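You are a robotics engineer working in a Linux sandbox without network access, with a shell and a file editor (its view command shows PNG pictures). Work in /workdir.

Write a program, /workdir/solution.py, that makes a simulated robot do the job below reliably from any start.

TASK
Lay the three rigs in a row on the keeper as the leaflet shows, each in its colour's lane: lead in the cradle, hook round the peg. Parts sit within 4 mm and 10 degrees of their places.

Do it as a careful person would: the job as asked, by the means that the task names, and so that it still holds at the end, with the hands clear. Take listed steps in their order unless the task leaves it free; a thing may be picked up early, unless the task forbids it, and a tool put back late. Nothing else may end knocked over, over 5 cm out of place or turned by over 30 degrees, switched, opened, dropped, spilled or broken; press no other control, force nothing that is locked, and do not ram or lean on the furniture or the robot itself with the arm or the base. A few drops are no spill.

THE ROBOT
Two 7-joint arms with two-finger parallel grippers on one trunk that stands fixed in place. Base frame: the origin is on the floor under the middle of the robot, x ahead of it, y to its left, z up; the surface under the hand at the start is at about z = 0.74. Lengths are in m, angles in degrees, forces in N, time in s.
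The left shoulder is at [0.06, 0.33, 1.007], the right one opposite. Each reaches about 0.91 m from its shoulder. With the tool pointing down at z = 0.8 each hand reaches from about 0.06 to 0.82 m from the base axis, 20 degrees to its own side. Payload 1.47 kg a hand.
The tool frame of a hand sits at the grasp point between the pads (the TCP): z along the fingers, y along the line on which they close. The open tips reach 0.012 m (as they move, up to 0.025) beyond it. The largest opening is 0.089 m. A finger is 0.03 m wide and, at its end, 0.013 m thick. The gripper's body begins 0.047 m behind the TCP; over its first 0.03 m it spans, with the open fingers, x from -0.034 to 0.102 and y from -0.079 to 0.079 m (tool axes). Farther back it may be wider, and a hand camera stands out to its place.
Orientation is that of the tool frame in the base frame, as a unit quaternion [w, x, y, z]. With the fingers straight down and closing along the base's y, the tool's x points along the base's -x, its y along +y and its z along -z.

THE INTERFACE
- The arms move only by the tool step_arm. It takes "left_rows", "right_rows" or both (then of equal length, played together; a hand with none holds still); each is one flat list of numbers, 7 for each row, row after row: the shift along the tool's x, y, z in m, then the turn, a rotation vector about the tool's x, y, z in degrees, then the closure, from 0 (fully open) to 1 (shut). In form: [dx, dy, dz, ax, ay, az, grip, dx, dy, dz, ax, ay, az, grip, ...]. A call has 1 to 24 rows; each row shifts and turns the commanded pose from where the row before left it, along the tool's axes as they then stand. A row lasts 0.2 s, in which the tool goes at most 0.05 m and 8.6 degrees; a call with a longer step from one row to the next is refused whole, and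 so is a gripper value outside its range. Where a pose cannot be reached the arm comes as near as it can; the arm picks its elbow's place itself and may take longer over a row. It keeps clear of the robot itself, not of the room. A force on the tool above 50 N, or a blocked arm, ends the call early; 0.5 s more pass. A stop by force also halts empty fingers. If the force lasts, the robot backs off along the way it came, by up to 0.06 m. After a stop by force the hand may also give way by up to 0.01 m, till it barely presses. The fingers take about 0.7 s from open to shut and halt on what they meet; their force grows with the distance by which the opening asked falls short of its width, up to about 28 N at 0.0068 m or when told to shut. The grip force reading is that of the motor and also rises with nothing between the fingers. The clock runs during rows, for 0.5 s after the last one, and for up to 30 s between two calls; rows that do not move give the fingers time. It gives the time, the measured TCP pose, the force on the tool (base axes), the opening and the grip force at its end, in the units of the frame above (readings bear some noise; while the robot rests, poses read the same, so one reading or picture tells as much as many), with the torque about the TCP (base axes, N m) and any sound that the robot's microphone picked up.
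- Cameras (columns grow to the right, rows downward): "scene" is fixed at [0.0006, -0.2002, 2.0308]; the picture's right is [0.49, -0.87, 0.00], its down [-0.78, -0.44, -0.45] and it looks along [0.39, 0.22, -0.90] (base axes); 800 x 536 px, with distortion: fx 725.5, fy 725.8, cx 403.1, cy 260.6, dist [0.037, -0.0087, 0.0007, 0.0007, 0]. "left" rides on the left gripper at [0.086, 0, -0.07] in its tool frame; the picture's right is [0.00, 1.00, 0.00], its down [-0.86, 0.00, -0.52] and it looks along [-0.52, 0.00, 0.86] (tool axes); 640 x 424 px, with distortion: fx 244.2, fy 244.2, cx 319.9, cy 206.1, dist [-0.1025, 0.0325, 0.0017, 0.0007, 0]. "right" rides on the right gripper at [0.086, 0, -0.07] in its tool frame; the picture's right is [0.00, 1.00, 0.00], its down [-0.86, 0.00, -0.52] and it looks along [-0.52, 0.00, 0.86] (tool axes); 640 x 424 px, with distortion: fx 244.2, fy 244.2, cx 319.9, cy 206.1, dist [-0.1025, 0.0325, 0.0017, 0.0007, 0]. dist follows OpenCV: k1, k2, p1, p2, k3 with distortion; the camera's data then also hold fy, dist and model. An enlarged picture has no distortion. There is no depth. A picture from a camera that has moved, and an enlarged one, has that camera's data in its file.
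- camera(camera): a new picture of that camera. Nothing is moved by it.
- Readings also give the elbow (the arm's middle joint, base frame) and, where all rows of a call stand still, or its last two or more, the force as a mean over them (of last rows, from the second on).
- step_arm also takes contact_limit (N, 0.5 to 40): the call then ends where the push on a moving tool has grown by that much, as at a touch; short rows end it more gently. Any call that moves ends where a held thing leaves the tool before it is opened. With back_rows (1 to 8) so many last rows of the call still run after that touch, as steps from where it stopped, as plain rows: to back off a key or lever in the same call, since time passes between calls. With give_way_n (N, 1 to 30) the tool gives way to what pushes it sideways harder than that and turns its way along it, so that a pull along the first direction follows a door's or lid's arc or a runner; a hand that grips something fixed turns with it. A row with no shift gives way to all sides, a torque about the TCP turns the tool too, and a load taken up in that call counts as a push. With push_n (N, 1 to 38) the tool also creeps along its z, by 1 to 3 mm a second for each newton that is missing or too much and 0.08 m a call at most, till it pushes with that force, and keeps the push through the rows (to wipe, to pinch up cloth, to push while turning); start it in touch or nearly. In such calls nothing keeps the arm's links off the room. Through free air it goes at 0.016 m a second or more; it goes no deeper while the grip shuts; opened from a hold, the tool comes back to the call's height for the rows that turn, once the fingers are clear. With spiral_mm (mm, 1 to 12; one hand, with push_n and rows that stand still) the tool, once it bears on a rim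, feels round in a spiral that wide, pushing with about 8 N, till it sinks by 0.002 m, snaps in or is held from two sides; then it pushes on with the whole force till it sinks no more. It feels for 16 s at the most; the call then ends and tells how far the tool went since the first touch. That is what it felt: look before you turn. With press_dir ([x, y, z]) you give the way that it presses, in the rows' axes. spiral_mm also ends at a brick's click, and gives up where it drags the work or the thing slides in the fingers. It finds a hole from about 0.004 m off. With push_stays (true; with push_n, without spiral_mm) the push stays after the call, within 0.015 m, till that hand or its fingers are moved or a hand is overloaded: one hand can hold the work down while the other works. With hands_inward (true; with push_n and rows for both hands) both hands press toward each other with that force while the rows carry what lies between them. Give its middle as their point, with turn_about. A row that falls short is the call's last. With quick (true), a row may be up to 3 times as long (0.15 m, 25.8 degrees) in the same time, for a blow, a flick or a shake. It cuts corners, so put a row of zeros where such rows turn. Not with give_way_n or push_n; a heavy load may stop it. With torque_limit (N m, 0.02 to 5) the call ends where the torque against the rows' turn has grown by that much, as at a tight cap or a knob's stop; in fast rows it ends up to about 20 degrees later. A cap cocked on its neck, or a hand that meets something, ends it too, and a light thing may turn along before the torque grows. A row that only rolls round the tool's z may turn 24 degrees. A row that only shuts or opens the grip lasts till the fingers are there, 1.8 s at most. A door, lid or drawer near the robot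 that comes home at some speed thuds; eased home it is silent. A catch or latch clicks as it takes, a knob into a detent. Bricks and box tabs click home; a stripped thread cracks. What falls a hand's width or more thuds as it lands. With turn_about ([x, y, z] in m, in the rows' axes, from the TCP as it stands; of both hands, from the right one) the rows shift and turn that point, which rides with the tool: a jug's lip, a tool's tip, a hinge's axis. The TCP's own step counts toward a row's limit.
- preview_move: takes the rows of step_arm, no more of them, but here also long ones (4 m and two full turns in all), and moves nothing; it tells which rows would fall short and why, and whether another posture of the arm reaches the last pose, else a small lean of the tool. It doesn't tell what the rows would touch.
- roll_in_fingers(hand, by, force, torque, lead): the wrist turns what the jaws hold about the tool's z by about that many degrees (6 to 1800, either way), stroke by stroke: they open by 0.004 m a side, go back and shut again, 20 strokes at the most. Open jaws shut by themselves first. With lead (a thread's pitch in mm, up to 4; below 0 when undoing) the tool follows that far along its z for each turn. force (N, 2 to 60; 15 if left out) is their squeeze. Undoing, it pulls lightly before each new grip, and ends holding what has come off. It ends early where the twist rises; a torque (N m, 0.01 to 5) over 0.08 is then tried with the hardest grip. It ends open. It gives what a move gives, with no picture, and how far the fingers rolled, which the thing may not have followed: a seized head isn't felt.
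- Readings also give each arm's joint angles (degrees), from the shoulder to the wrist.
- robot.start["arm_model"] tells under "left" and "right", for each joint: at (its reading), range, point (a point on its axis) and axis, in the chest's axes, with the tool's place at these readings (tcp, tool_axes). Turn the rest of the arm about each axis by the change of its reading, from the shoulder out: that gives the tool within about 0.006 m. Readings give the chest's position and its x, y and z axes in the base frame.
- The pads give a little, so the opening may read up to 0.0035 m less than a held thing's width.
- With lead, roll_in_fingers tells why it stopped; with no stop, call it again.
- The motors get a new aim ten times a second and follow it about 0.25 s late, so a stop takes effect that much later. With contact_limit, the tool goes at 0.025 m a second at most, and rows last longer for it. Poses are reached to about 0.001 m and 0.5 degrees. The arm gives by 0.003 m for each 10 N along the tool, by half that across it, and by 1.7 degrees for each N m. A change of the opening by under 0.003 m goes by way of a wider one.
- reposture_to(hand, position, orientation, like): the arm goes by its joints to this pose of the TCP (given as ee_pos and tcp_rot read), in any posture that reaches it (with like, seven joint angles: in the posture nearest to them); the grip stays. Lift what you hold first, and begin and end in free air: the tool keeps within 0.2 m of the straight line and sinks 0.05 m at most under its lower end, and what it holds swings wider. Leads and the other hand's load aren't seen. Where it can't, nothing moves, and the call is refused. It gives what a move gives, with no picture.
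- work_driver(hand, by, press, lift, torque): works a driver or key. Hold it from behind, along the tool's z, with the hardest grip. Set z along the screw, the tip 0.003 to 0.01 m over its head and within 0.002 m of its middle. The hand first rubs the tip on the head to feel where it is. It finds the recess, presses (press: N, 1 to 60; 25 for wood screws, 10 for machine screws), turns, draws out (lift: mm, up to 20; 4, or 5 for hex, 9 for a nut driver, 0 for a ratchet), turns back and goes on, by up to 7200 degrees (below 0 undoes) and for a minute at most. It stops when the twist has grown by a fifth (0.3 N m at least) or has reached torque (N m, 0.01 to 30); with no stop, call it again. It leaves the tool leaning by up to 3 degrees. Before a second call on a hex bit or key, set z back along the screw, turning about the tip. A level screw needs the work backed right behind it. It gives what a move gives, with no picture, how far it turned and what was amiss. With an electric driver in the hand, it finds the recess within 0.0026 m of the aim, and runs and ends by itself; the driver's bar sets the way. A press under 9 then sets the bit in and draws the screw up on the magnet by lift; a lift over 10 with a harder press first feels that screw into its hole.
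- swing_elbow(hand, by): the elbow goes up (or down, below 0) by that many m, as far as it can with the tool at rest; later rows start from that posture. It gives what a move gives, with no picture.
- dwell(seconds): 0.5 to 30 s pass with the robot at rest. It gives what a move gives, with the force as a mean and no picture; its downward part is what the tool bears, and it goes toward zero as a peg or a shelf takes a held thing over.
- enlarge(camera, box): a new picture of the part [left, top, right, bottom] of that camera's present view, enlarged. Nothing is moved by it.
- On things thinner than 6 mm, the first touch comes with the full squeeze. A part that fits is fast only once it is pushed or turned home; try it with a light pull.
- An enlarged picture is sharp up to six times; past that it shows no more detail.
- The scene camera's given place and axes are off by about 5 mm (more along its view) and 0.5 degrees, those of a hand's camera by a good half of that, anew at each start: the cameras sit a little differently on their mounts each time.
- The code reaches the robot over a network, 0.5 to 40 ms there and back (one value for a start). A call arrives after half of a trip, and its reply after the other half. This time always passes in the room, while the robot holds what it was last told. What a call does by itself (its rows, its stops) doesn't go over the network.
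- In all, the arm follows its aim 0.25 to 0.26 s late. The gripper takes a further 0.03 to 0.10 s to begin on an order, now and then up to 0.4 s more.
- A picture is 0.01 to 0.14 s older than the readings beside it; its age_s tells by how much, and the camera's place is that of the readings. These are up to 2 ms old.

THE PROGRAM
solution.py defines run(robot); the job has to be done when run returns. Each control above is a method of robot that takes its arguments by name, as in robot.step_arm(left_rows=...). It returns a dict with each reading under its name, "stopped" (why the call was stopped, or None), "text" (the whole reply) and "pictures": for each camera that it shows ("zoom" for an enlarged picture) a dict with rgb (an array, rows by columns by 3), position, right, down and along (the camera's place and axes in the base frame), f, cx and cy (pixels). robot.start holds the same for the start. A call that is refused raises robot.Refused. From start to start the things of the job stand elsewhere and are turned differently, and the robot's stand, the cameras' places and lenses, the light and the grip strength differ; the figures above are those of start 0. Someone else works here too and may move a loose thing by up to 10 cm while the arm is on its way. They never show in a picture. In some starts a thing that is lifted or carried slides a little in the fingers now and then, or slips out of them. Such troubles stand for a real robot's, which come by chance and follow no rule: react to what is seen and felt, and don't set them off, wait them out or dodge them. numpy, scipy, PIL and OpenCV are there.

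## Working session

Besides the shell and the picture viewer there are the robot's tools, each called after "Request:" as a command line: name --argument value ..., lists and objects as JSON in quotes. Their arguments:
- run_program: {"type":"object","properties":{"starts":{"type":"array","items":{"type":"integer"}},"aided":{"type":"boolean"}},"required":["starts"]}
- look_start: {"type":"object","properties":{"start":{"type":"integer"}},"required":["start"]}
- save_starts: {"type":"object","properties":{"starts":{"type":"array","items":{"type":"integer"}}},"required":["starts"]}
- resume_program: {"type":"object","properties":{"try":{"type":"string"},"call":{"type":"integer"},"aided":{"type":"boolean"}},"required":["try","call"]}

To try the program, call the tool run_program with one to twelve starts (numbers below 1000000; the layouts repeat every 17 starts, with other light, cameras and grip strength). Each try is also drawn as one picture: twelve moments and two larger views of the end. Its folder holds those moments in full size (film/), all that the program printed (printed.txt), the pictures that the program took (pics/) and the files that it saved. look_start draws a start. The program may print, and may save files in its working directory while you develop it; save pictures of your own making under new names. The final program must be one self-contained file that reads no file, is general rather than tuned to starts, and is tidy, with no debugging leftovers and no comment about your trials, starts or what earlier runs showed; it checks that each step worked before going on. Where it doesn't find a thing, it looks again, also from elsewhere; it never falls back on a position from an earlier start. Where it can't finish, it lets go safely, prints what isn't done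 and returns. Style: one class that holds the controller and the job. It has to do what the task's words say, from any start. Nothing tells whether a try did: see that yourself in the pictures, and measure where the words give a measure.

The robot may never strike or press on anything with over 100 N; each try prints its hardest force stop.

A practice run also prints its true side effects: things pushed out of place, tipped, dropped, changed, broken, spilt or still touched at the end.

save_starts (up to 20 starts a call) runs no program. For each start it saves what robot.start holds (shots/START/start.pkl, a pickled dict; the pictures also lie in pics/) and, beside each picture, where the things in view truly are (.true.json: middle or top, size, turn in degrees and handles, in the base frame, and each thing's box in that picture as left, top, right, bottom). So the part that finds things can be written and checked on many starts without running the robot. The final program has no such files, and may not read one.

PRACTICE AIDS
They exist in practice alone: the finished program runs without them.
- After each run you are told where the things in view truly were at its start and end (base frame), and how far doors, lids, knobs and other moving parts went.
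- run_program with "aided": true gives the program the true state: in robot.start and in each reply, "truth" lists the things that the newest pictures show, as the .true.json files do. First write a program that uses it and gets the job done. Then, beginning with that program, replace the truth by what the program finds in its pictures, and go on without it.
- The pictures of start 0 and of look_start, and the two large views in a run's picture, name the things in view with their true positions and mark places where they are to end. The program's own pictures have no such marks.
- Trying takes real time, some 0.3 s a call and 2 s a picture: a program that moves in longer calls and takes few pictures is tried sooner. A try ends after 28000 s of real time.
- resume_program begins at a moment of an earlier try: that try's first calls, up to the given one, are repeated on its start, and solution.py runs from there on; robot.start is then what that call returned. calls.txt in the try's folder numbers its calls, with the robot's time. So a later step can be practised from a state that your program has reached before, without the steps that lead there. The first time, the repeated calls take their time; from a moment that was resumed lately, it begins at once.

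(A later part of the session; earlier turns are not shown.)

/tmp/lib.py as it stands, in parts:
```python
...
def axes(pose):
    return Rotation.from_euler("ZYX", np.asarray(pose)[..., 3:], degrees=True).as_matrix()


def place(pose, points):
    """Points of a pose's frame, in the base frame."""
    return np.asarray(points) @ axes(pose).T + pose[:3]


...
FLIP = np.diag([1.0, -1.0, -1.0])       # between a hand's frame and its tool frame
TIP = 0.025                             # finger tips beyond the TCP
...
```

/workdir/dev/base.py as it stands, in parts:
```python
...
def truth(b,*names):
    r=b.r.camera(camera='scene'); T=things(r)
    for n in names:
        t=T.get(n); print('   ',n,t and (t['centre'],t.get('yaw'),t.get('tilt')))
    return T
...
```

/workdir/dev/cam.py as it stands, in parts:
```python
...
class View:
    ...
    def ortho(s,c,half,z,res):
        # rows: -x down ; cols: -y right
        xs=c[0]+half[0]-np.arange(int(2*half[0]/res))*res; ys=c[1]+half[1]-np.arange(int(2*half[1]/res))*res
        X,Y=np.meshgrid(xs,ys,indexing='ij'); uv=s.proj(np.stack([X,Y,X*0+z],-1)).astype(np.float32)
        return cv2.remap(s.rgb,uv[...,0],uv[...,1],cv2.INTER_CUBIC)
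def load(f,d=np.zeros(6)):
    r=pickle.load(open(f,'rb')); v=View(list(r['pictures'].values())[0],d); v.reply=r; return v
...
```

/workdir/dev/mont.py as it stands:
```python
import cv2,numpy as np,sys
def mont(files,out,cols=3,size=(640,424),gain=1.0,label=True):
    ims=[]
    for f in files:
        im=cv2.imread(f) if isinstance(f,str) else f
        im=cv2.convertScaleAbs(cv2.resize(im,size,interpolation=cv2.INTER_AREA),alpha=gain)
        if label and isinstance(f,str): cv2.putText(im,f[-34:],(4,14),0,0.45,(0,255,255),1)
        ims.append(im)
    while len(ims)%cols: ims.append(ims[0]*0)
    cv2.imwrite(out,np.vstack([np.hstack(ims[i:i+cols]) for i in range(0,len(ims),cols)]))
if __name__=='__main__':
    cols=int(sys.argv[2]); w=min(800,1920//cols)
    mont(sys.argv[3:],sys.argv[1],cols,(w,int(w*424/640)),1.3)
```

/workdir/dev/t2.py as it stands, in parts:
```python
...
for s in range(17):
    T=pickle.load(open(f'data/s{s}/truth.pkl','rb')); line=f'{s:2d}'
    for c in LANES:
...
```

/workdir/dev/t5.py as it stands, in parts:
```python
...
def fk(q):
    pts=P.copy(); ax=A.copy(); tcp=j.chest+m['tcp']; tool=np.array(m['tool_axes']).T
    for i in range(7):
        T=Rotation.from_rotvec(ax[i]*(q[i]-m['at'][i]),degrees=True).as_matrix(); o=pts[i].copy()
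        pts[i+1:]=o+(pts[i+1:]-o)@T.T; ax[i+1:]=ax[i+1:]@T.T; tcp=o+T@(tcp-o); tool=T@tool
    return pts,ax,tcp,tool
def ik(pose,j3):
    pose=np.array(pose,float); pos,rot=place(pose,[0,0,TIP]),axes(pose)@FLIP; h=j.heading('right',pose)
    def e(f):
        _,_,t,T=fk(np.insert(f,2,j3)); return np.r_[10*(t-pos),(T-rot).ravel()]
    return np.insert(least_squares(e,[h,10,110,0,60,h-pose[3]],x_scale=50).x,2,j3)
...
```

View /tmp/m.png

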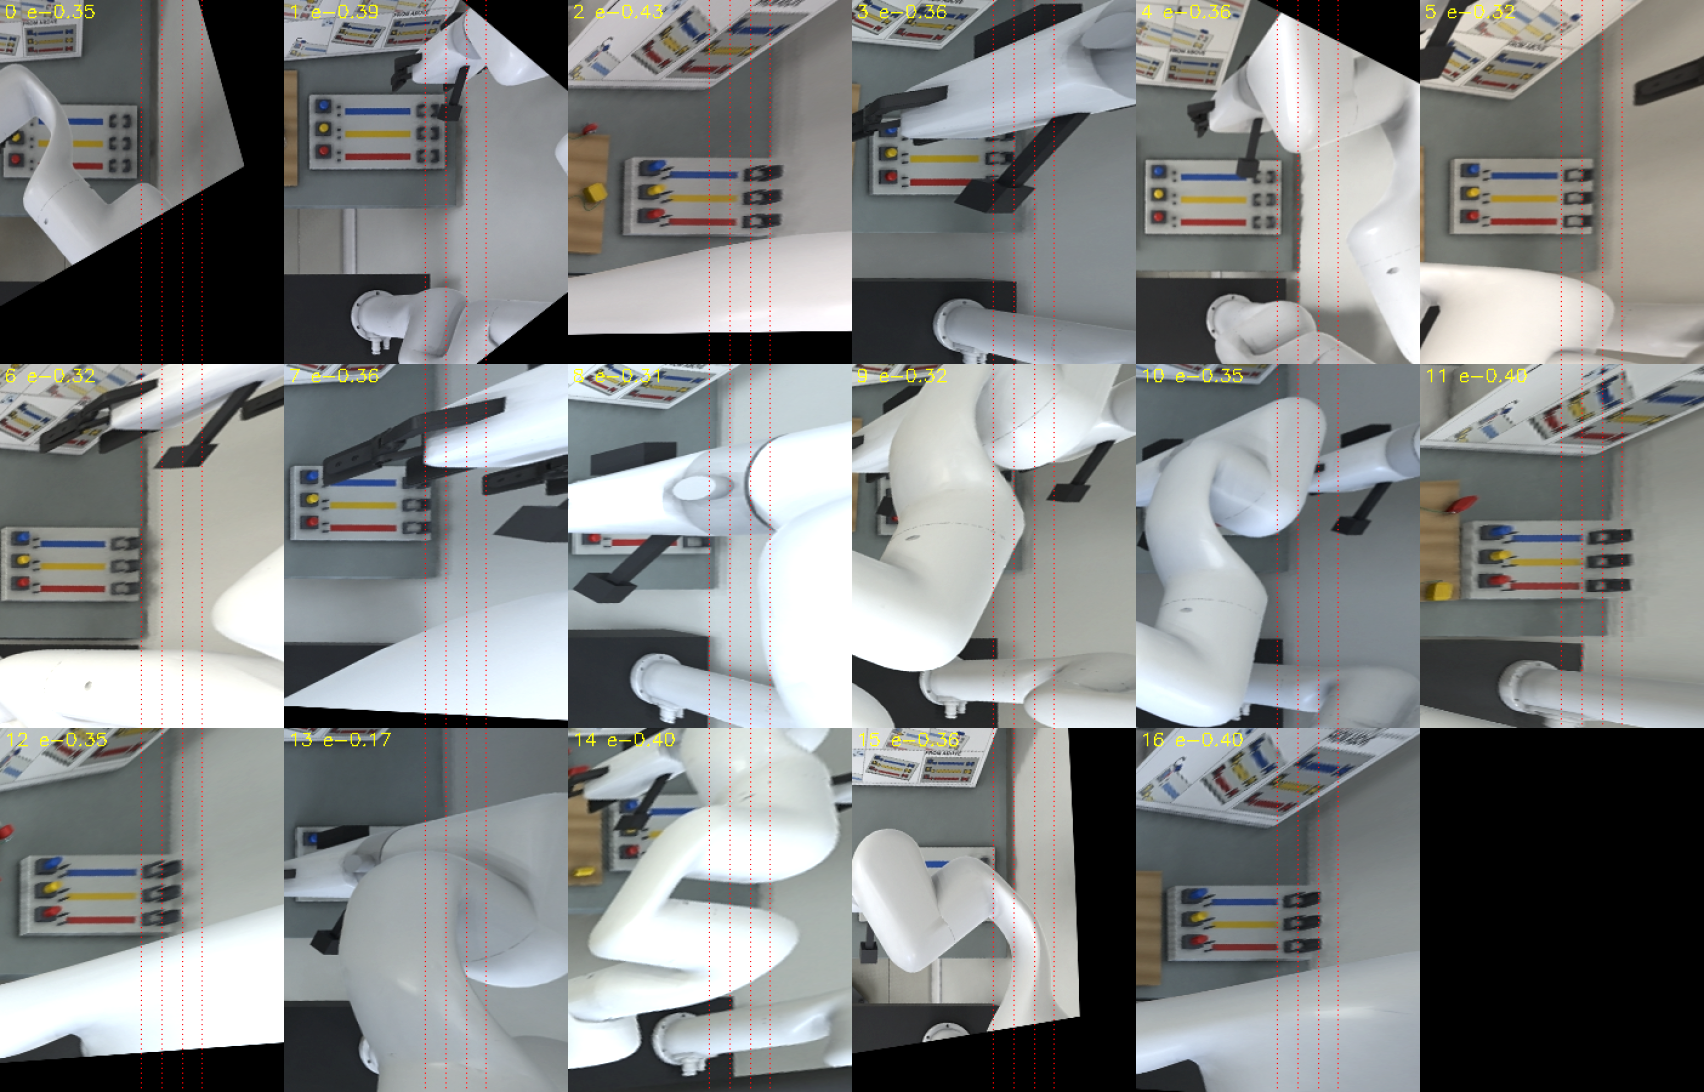

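```bash
cd /workdir; cat > dev/t6.py <<'E'
import sys; sys.path.insert(0,'/workdir/dev')
from t5 import *
def sim(q,poses,n=40):
    out=[]
    for a,b in zip(poses[:-1],poses[1:]):
        a,b=np.array(a,float),np.array(b,float)
        for t in np.linspace(0,1,n)[1:]:
            p=a+(b-a)*t
            for _ in range(2):
                pts,ax,tcp,tool=fk(q)
                e=np.r_[place(p,[0,0,TIP])-tcp,Rotation.from_matrix(axes(p)@FLIP@tool.T).as_rotvec()]
                J=np.vstack([np.cross(ax,tcp-pts).T,ax.T])
                q=q+np.degrees(np.linalg.pinv(J)@e)
            out.append(np.r_[q[2],fk(q)[0][3]])
    return q,np.array(out)
if __name__=='__main__':
  for name,j3,obs,poses in [
   ('s5',2,16.7,[[.374,.161,.753,138,0,0],[.451,.034,1.05,138,0,0],[.322,.034,1.05,138,0,0],[.322,-.395,1.05,-62,0,0],[.322,-.295,.755,-62,0,0]]),
   ('s7',2,-12,[[.525,.17,.753,39,0,0],[.596,.085,1.05,39,0,0],[.472,.085,1.05,39,0,0],[.472,-.343,1.05,118,0,0],[.472,-.244,.755,118,0,0]]),
   ('s16',5.7,29.3,[[.388,.163,.753,160,0,0],[.448,.037,1.05,160,0,0],[.322,.037,1.05,160,0,0],[.322,-.393,1.05,-61,0,0],[.322,-.29,.755,-61,0,0]]),
   ('s0',2,-5.8,[[.511,.154,.753,152,0,0],[.6,.083,1.05,152,0,0],[.472,.083,1.05,152,0,0],[.472,-.344,1.05,-62,0,0],[.472,-.245,.755,-62,0,0]]),
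   ('s4lead',0,-26,[[.358,-.262,.76,-47,0,0],[.2995,-.386,.777,84,0,0]]),
   ('transl',0,0,[[.374,.161,.753,118,0,0],[.451,.034,1.05,118,0,0],[.322,.034,1.05,118,0,0],[.322,-.345,1.05,118,0,0],[.322,-.245,.755,118,0,0]]),
   ('transl',30,0,[[.374,.161,.753,118,0,0],[.451,.034,1.05,118,0,0],[.322,.034,1.05,118,0,0],[.322,-.345,1.05,118,0,0],[.322,-.245,.755,118,0,0]]),
   ('transl',-30,0,[[.374,.161,.753,118,0,0],[.451,.034,1.05,118,0,0],[.322,.034,1.05,118,0,0],[.322,-.345,1.05,118,0,0],[.322,-.245,.755,118,0,0]]),
   ]:
    q,o=sim(ik(poses[0],j3),poses); print(name,obs,q.round(0),'elbow y',o[::13,2].round(2))
  for p in ([.3,-.4,.76,90,0,0],[.32,-.345,1.05,90,0,0],[.32,-.15,1.05,90,0,0],[.32,-.245,.82,90,0,0],[.3,.1,1.05,90,0,0],[.25,.2,.76,90,0,0],[.55,-.4,.76,90,0,0]):
    print(p)
    for j3 in (-45,-30,-15,0,15,30,45,60):
        q=ik(p,j3); print('   ',q.round(0),fk(q)[0][3])
E
python3 dev/t6.py
```

```text
s5 16.7 [  1. -16.   8. 170.   5.  25.  66.] elbow y [-0.16 -0.21 -0.24 -0.26 -0.28 -0.29 -0.32 -0.38 -0.37 -0.31 -0.32 -0.32]
s7 -12 [-1848. -1716.   630. -4051.   816.   809.   -76.] elbow y [-0.14 -0.16 -0.16 -0.07 -0.16 -0.24 -0.28 -0.42 -0.52 -0.57 -0.59 -0.59]
s16 29.3 [ -7. -16.  19. 170.  12.  26.  61.] elbow y [-0.16 -0.21 -0.24 -0.26 -0.28 -0.29 -0.31 -0.37 -0.35 -0.29 -0.29 -0.3 ]
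s0 -5.8 [-1999.  7784.  1586. -6573.   389.  -233. -5312.] elbow y [-0.15 -0.17 -0.17 -0.29 -0.36 -0.57 -0.37 -0.33 -0.39 -0.44 -0.43 -0.42]
s4lead -26 [ 14. -30. -36. 172. -29.  37. -78.] elbow y [-0.33 -0.35 -0.37]
transl 0 [ 48. -15. -35. 168. -20.  26. -86.] elbow y [-0.16 -0.2  -0.24 -0.25 -0.27 -0.29 -0.32 -0.39 -0.44 -0.46 -0.46 -0.44]
transl 0 [  11.  -13.    9.  168.    5.   25. -103.] elbow y [-0.19 -0.24 -0.27 -0.28 -0.28 -0.29 -0.3  -0.33 -0.34 -0.34 -0.34 -0.34]
transl 0 [ 85. -44. -80. 163. -64.  49. -56.] elbow y [-0.12 -0.17 -0.21 -0.23 -0.26 -0.3  -0.33 -0.45 -0.53 -0.57 -0.58 -0.57]
[0.3, -0.4, 0.76, 90, 0, 0]
    [  24.   10.  -45.  144. -166.  -30.   58.] [ 0.153 -0.329  1.289]
    [  7. -22. -30. 172. -23.  29. -91.] [-0.006 -0.364  1.295]
    [ -5. -21. -15. 173. -11.  28. -99.] [ 0.002 -0.339  1.299]
    [ -16.  -20.    0.  173.    0.   28. -106.] [ 0.009 -0.315  1.3  ]
    [ -28.  -21.   15.  173.   11.   28. -114.] [ 0.016 -0.291  1.299]
    [ -39.  -22.   30.  172.   23.   29. -121.] [ 0.023 -0.266  1.295]
    [ -57.   10.   45.  144.  166.  -30. -270.] [ 0.138 -0.381  1.289]
    [ -63.  -32.   60.  170.   48.   38. -139.] [ 0.041 -0.19   1.269]
[0.32, -0.345, 1.05, 90, 0, 0]
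    [ 82. -66. -45. 124. -34. 113. -43.] [ 0.061 -0.585  1.16 ]
    [ 49. -54. -30. 133. -24.  96. -63.] [-0.059 -0.504  1.217]
    [ 20. -45. -15. 135. -11.  89. -80.] [-0.096 -0.402  1.25 ]
    [ -3. -43.   0. 135.   0.  88. -93.] [-0.1   -0.321  1.257]
    [ -27.  -45.   15.  135.   11.   89. -106.] [-0.086 -0.24   1.25 ]
    [ -55.  -54.   30.  133.   24.   96. -124.] [-0.038 -0.143  1.217]
    [ -89.  -66.   45.  124.   34.  113. -143.] [ 0.091 -0.076  1.16 ]
    [ -92.  -48.   60.  112.   24.  116. -133.] [ 0.113 -0.131  1.222]
[0.32, -0.15, 1.05, 90, 0, 0]
    [120. -64. -45. 124. -42. 107.  -8.] [ 0.216 -0.526  1.168]
    [ 78. -38. -30. 127. -18.  87. -36.] [ 0.055 -0.478  1.265]
    [ 55. -33. -15. 128.  -8.  84. -47.] [ 0.004 -0.434  1.28 ]
    [ 35. -32.   0. 128.   0.  83. -55.] [-0.029 -0.392  1.284]
    [ 14. -33.  15. 128.   8.  84. -64.] [-0.057 -0.345  1.28 ]
    [ -8. -38.  30. 127.  18.  87. -75.] [-0.081 -0.283  1.265]
    [ -51.  -64.   45.  124.   42.  107. -103.] [-0.069 -0.115  1.168]
    [-54. -46.  60. 110.  29. 109. -91.] [-0.016 -0.148  1.23 ]
[0.32, -0.245, 0.82, 90, 0, 0]
    [ 59. -37. -45. 164. -34.  50. -46.] [ 0.015 -0.475  1.263]
    [ 45. -32. -30. 165. -22.  46. -56.] [-0.003 -0.43   1.28 ]
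    [ 31. -29. -15. 165. -11.  44. -64.] [-0.016 -0.393  1.288]
    [ 18. -28.   0. 165.   0.  43. -72.] [-0.028 -0.359  1.29 ]
    [  5. -29.  15. 165.  11.  44. -80.] [-0.039 -0.325  1.288]
    [ -9. -32.  30. 165.  22.  46. -88.] [-0.05  -0.287  1.28 ]
    [-23. -37.  45. 164.  34.  50. -97.] [-0.062 -0.239  1.263]
    [ -38.  -50.   60.  162.   50.   61. -110.] [-0.076 -0.167  1.215]
[0.3, 0.1, 1.05, 90, 0, 0]
    [104.   4. -45.  96.   3.  81. -31.] [ 0.082 -0.266  1.297]
    [ 90.   3. -30.  96.   2.  81. -30.] [ 0.086 -0.269  1.297]
    [ 75.   3. -15.  96.   1.  81. -30.] [ 0.09  -0.271  1.297]
    [ 61.   3.   0.  96.  -0.  81. -29.] [ 0.092 -0.272  1.297]
    [ 46.   3.  15.  96.  -1.  81. -29.] [ 0.095 -0.274  1.297]
    [ 32.   3.  30.  96.  -2.  81. -28.] [ 0.098 -0.275  1.297]
    [ 18.   4.  45.  96.  -3.  81. -27.] [ 0.103 -0.278  1.297]
    [-61. -69.  60.  90.  67. 118. -73.] [-0.027 -0.075  1.134]
[0.25, 0.2, 0.76, 90, 0, 0]
    [109.  42. -45. 104.  37.  51. -44.] [ 0.022 -0.108  1.201]
    [ 97.  35. -30. 105.  24.  46. -35.] [ 0.061 -0.121  1.219]
    [ 84.  32. -15. 106.  12.  44. -27.] [ 0.095 -0.133  1.227]
    [ 70.  31.   0. 106.  -0.  43. -20.] [ 0.127 -0.144  1.23 ]
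    [ 57.  32.  15. 106. -12.  44. -12.] [ 0.158 -0.156  1.227]
    [ 44.  36.  30. 105. -24.  46.  -4.] [ 0.192 -0.168  1.219]
    [ 31.  42.  45. 104. -37.  51.   4.] [ 0.23  -0.182  1.201]
    [ 21.  52.  60. 102. -53.  59.  12.] [ 0.273 -0.198  1.168]
[0.55, -0.4, 0.76, 90, 0, 0]
    [  36.   29.  -45.  121.   31.   42. -120.] [ 0.225 -0.258  1.244]
    [  21.   24.  -30.  122.   19.   38. -112.] [ 0.22  -0.296  1.256]
    [   7.   22.  -15.  123.    9.   37. -105.] [ 0.216 -0.325  1.26 ]
    [ -8.  21.   0. 123.  -0.  36. -98.] [ 0.212 -0.352  1.262]
    [-23.  22.  15. 123.  -9.  37. -92.] [ 0.208 -0.378  1.26 ]
    [-38.  24.  30. 122. -19.  38. -84.] [ 0.204 -0.408  1.256]
    [-52.  29.  45. 121. -31.  42. -76.] [ 0.198 -0.445  1.244]
    [-65.  39.  60. 120. -47.  49. -66.] [ 0.189 -0.496  1.217]
```

```bash
cd /workdir; python3 - <<'E'
import sys,cv2,pickle,numpy as np; sys.path.insert(0,'dev')
from mont import mont
from cam import *
ims=[]
for s in (1,2,3,8,9,11,12,13,15,4,10,14):
    p=pickle.load(open(f'data/s{s}/ovz.pkl','rb')); 
    v=View(p)
    t=pickle.load(open(f'data/s{s}/truth.pkl','rb')); t=t['things'] if isinstance(t,dict) and 'things' in t else t
    t=list(t.values()) if isinstance(t,dict) else t
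    c=np.array([x['centre'] for x in t if 'hook' in x['name'] or 'lead' in x['name']]); m=(c.max(0)+c.min(0))/2
    im=v.ortho(m,(0.2,0.2),0.752,0.0008)[...,::-1].copy()
    cv2.putText(im,str(s),(5,25),0,1,(0,255,255),2); ims.append(im)
mont(ims,'/tmp/m.png',4,(480,480),1.3)
E
```

```text
Traceback (most recent call last):
  File "<stdin>", line 7, in <module>
  File "/workdir/dev/cam.py", line 7, in __init__
    s.pic=pic; s.rgb=pic['rgb']
                     ~~~^^^^^^^
KeyError: 'rgb'
```

View /tmp/m.png

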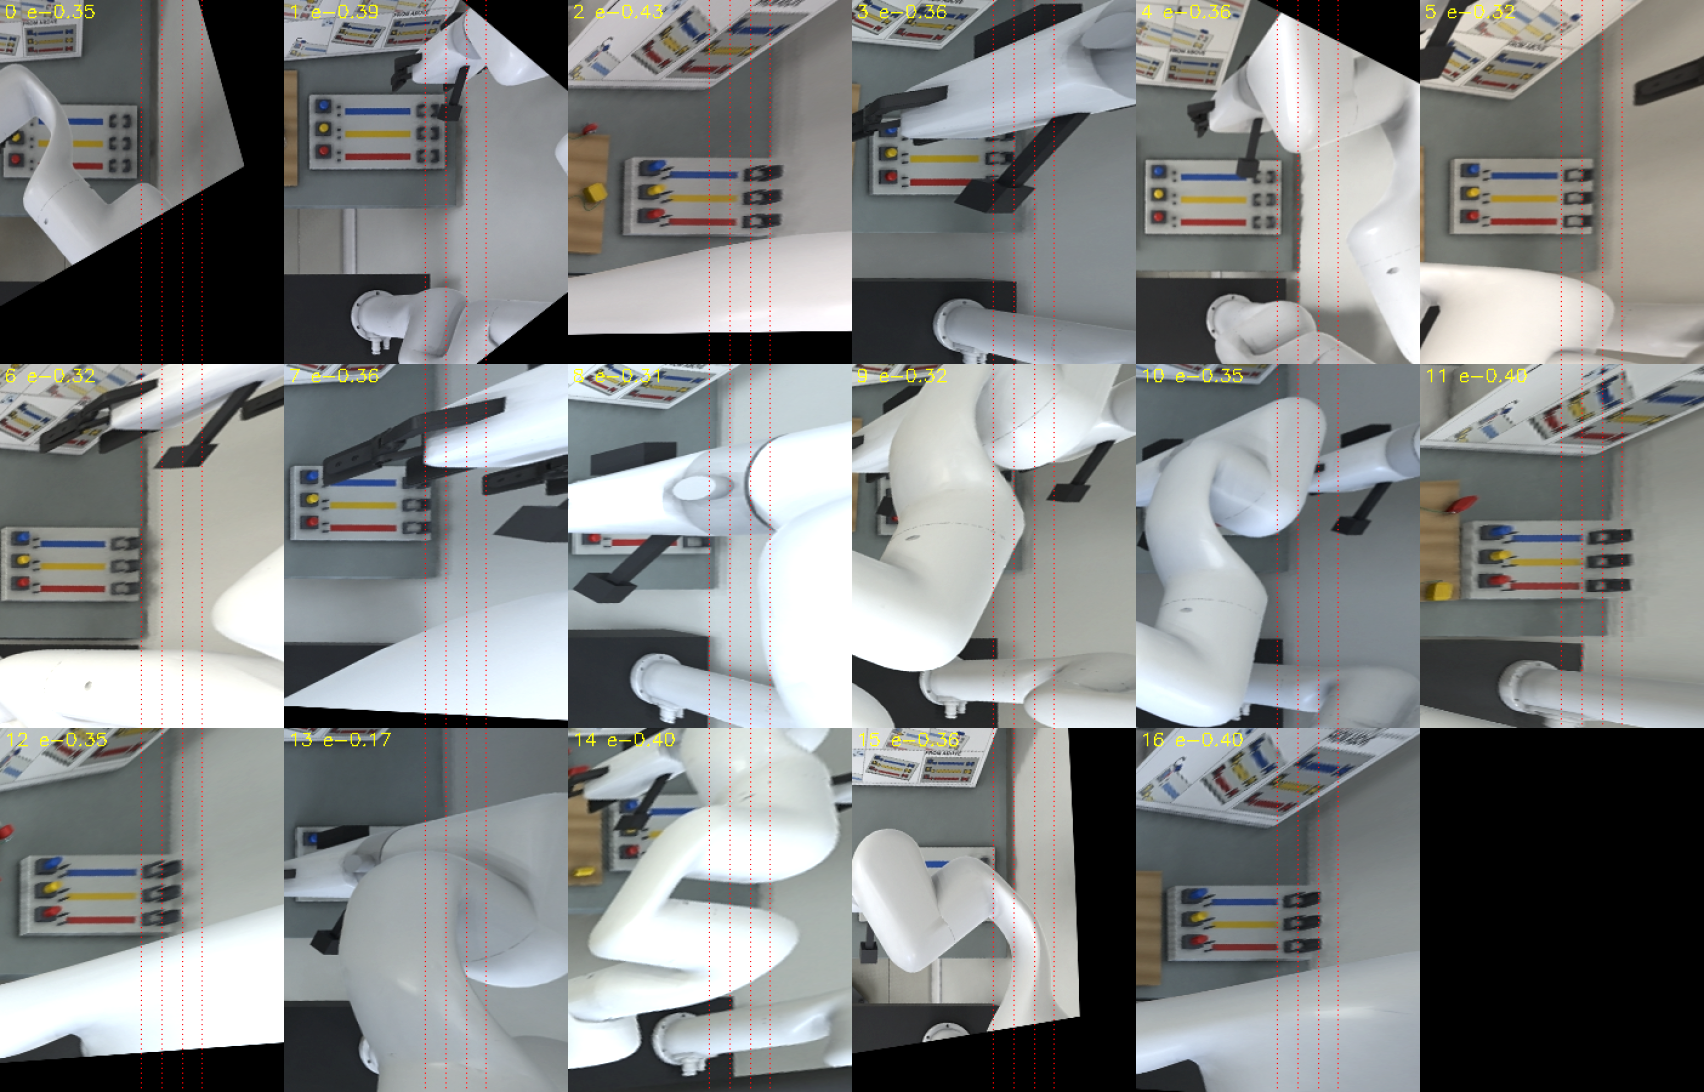

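```bash
cd /workdir; sed -n 30,34p dev/cam.py; python3 - <<'E'
import sys,cv2,pickle,numpy as np; sys.path.insert(0,'dev')
from mont import mont
from cam import *
ims=[]
for s in (1,2,3,8,9,11,12,13,15,4,10,14):
    v=load(f'data/s{s}/ovz.pkl'); v=v[0] if isinstance(v,tuple) else v
    t=pickle.load(open(f'data/s{s}/truth.pkl','rb')); t=t['things'] if isinstance(t,dict) and 'things' in t else t
    t=list(t.values()) if isinstance(t,dict) else t
    c=np.array([x['centre'] for x in t if 'hook' in x['name'] or 'lead' in x['name']]); m=(c.max(0)+c.min(0))/2
    im=v.ortho(m,(0.2,0.2),0.752,0.0008)[...,::-1].copy()
    cv2.putText(im,str(s),(5,25),0,1,(0,255,255),2); ims.append(im)
mont(ims,'/tmp/m2.png',4,(480,480),1.3)
E
```

```text
def load(f,d=np.zeros(6)):
    r=pickle.load(open(f,'rb')); v=View(list(r['pictures'].values())[0],d); v.reply=r; return v
def gridded(v,c,half,z,res,gain=1.4,step=0.01):
    im=cv2.convertScaleAbs(v.ortho(c,half,z,res)[...,::-1],alpha=gain); ov=im.copy()
    for k in range(-30,31):
```

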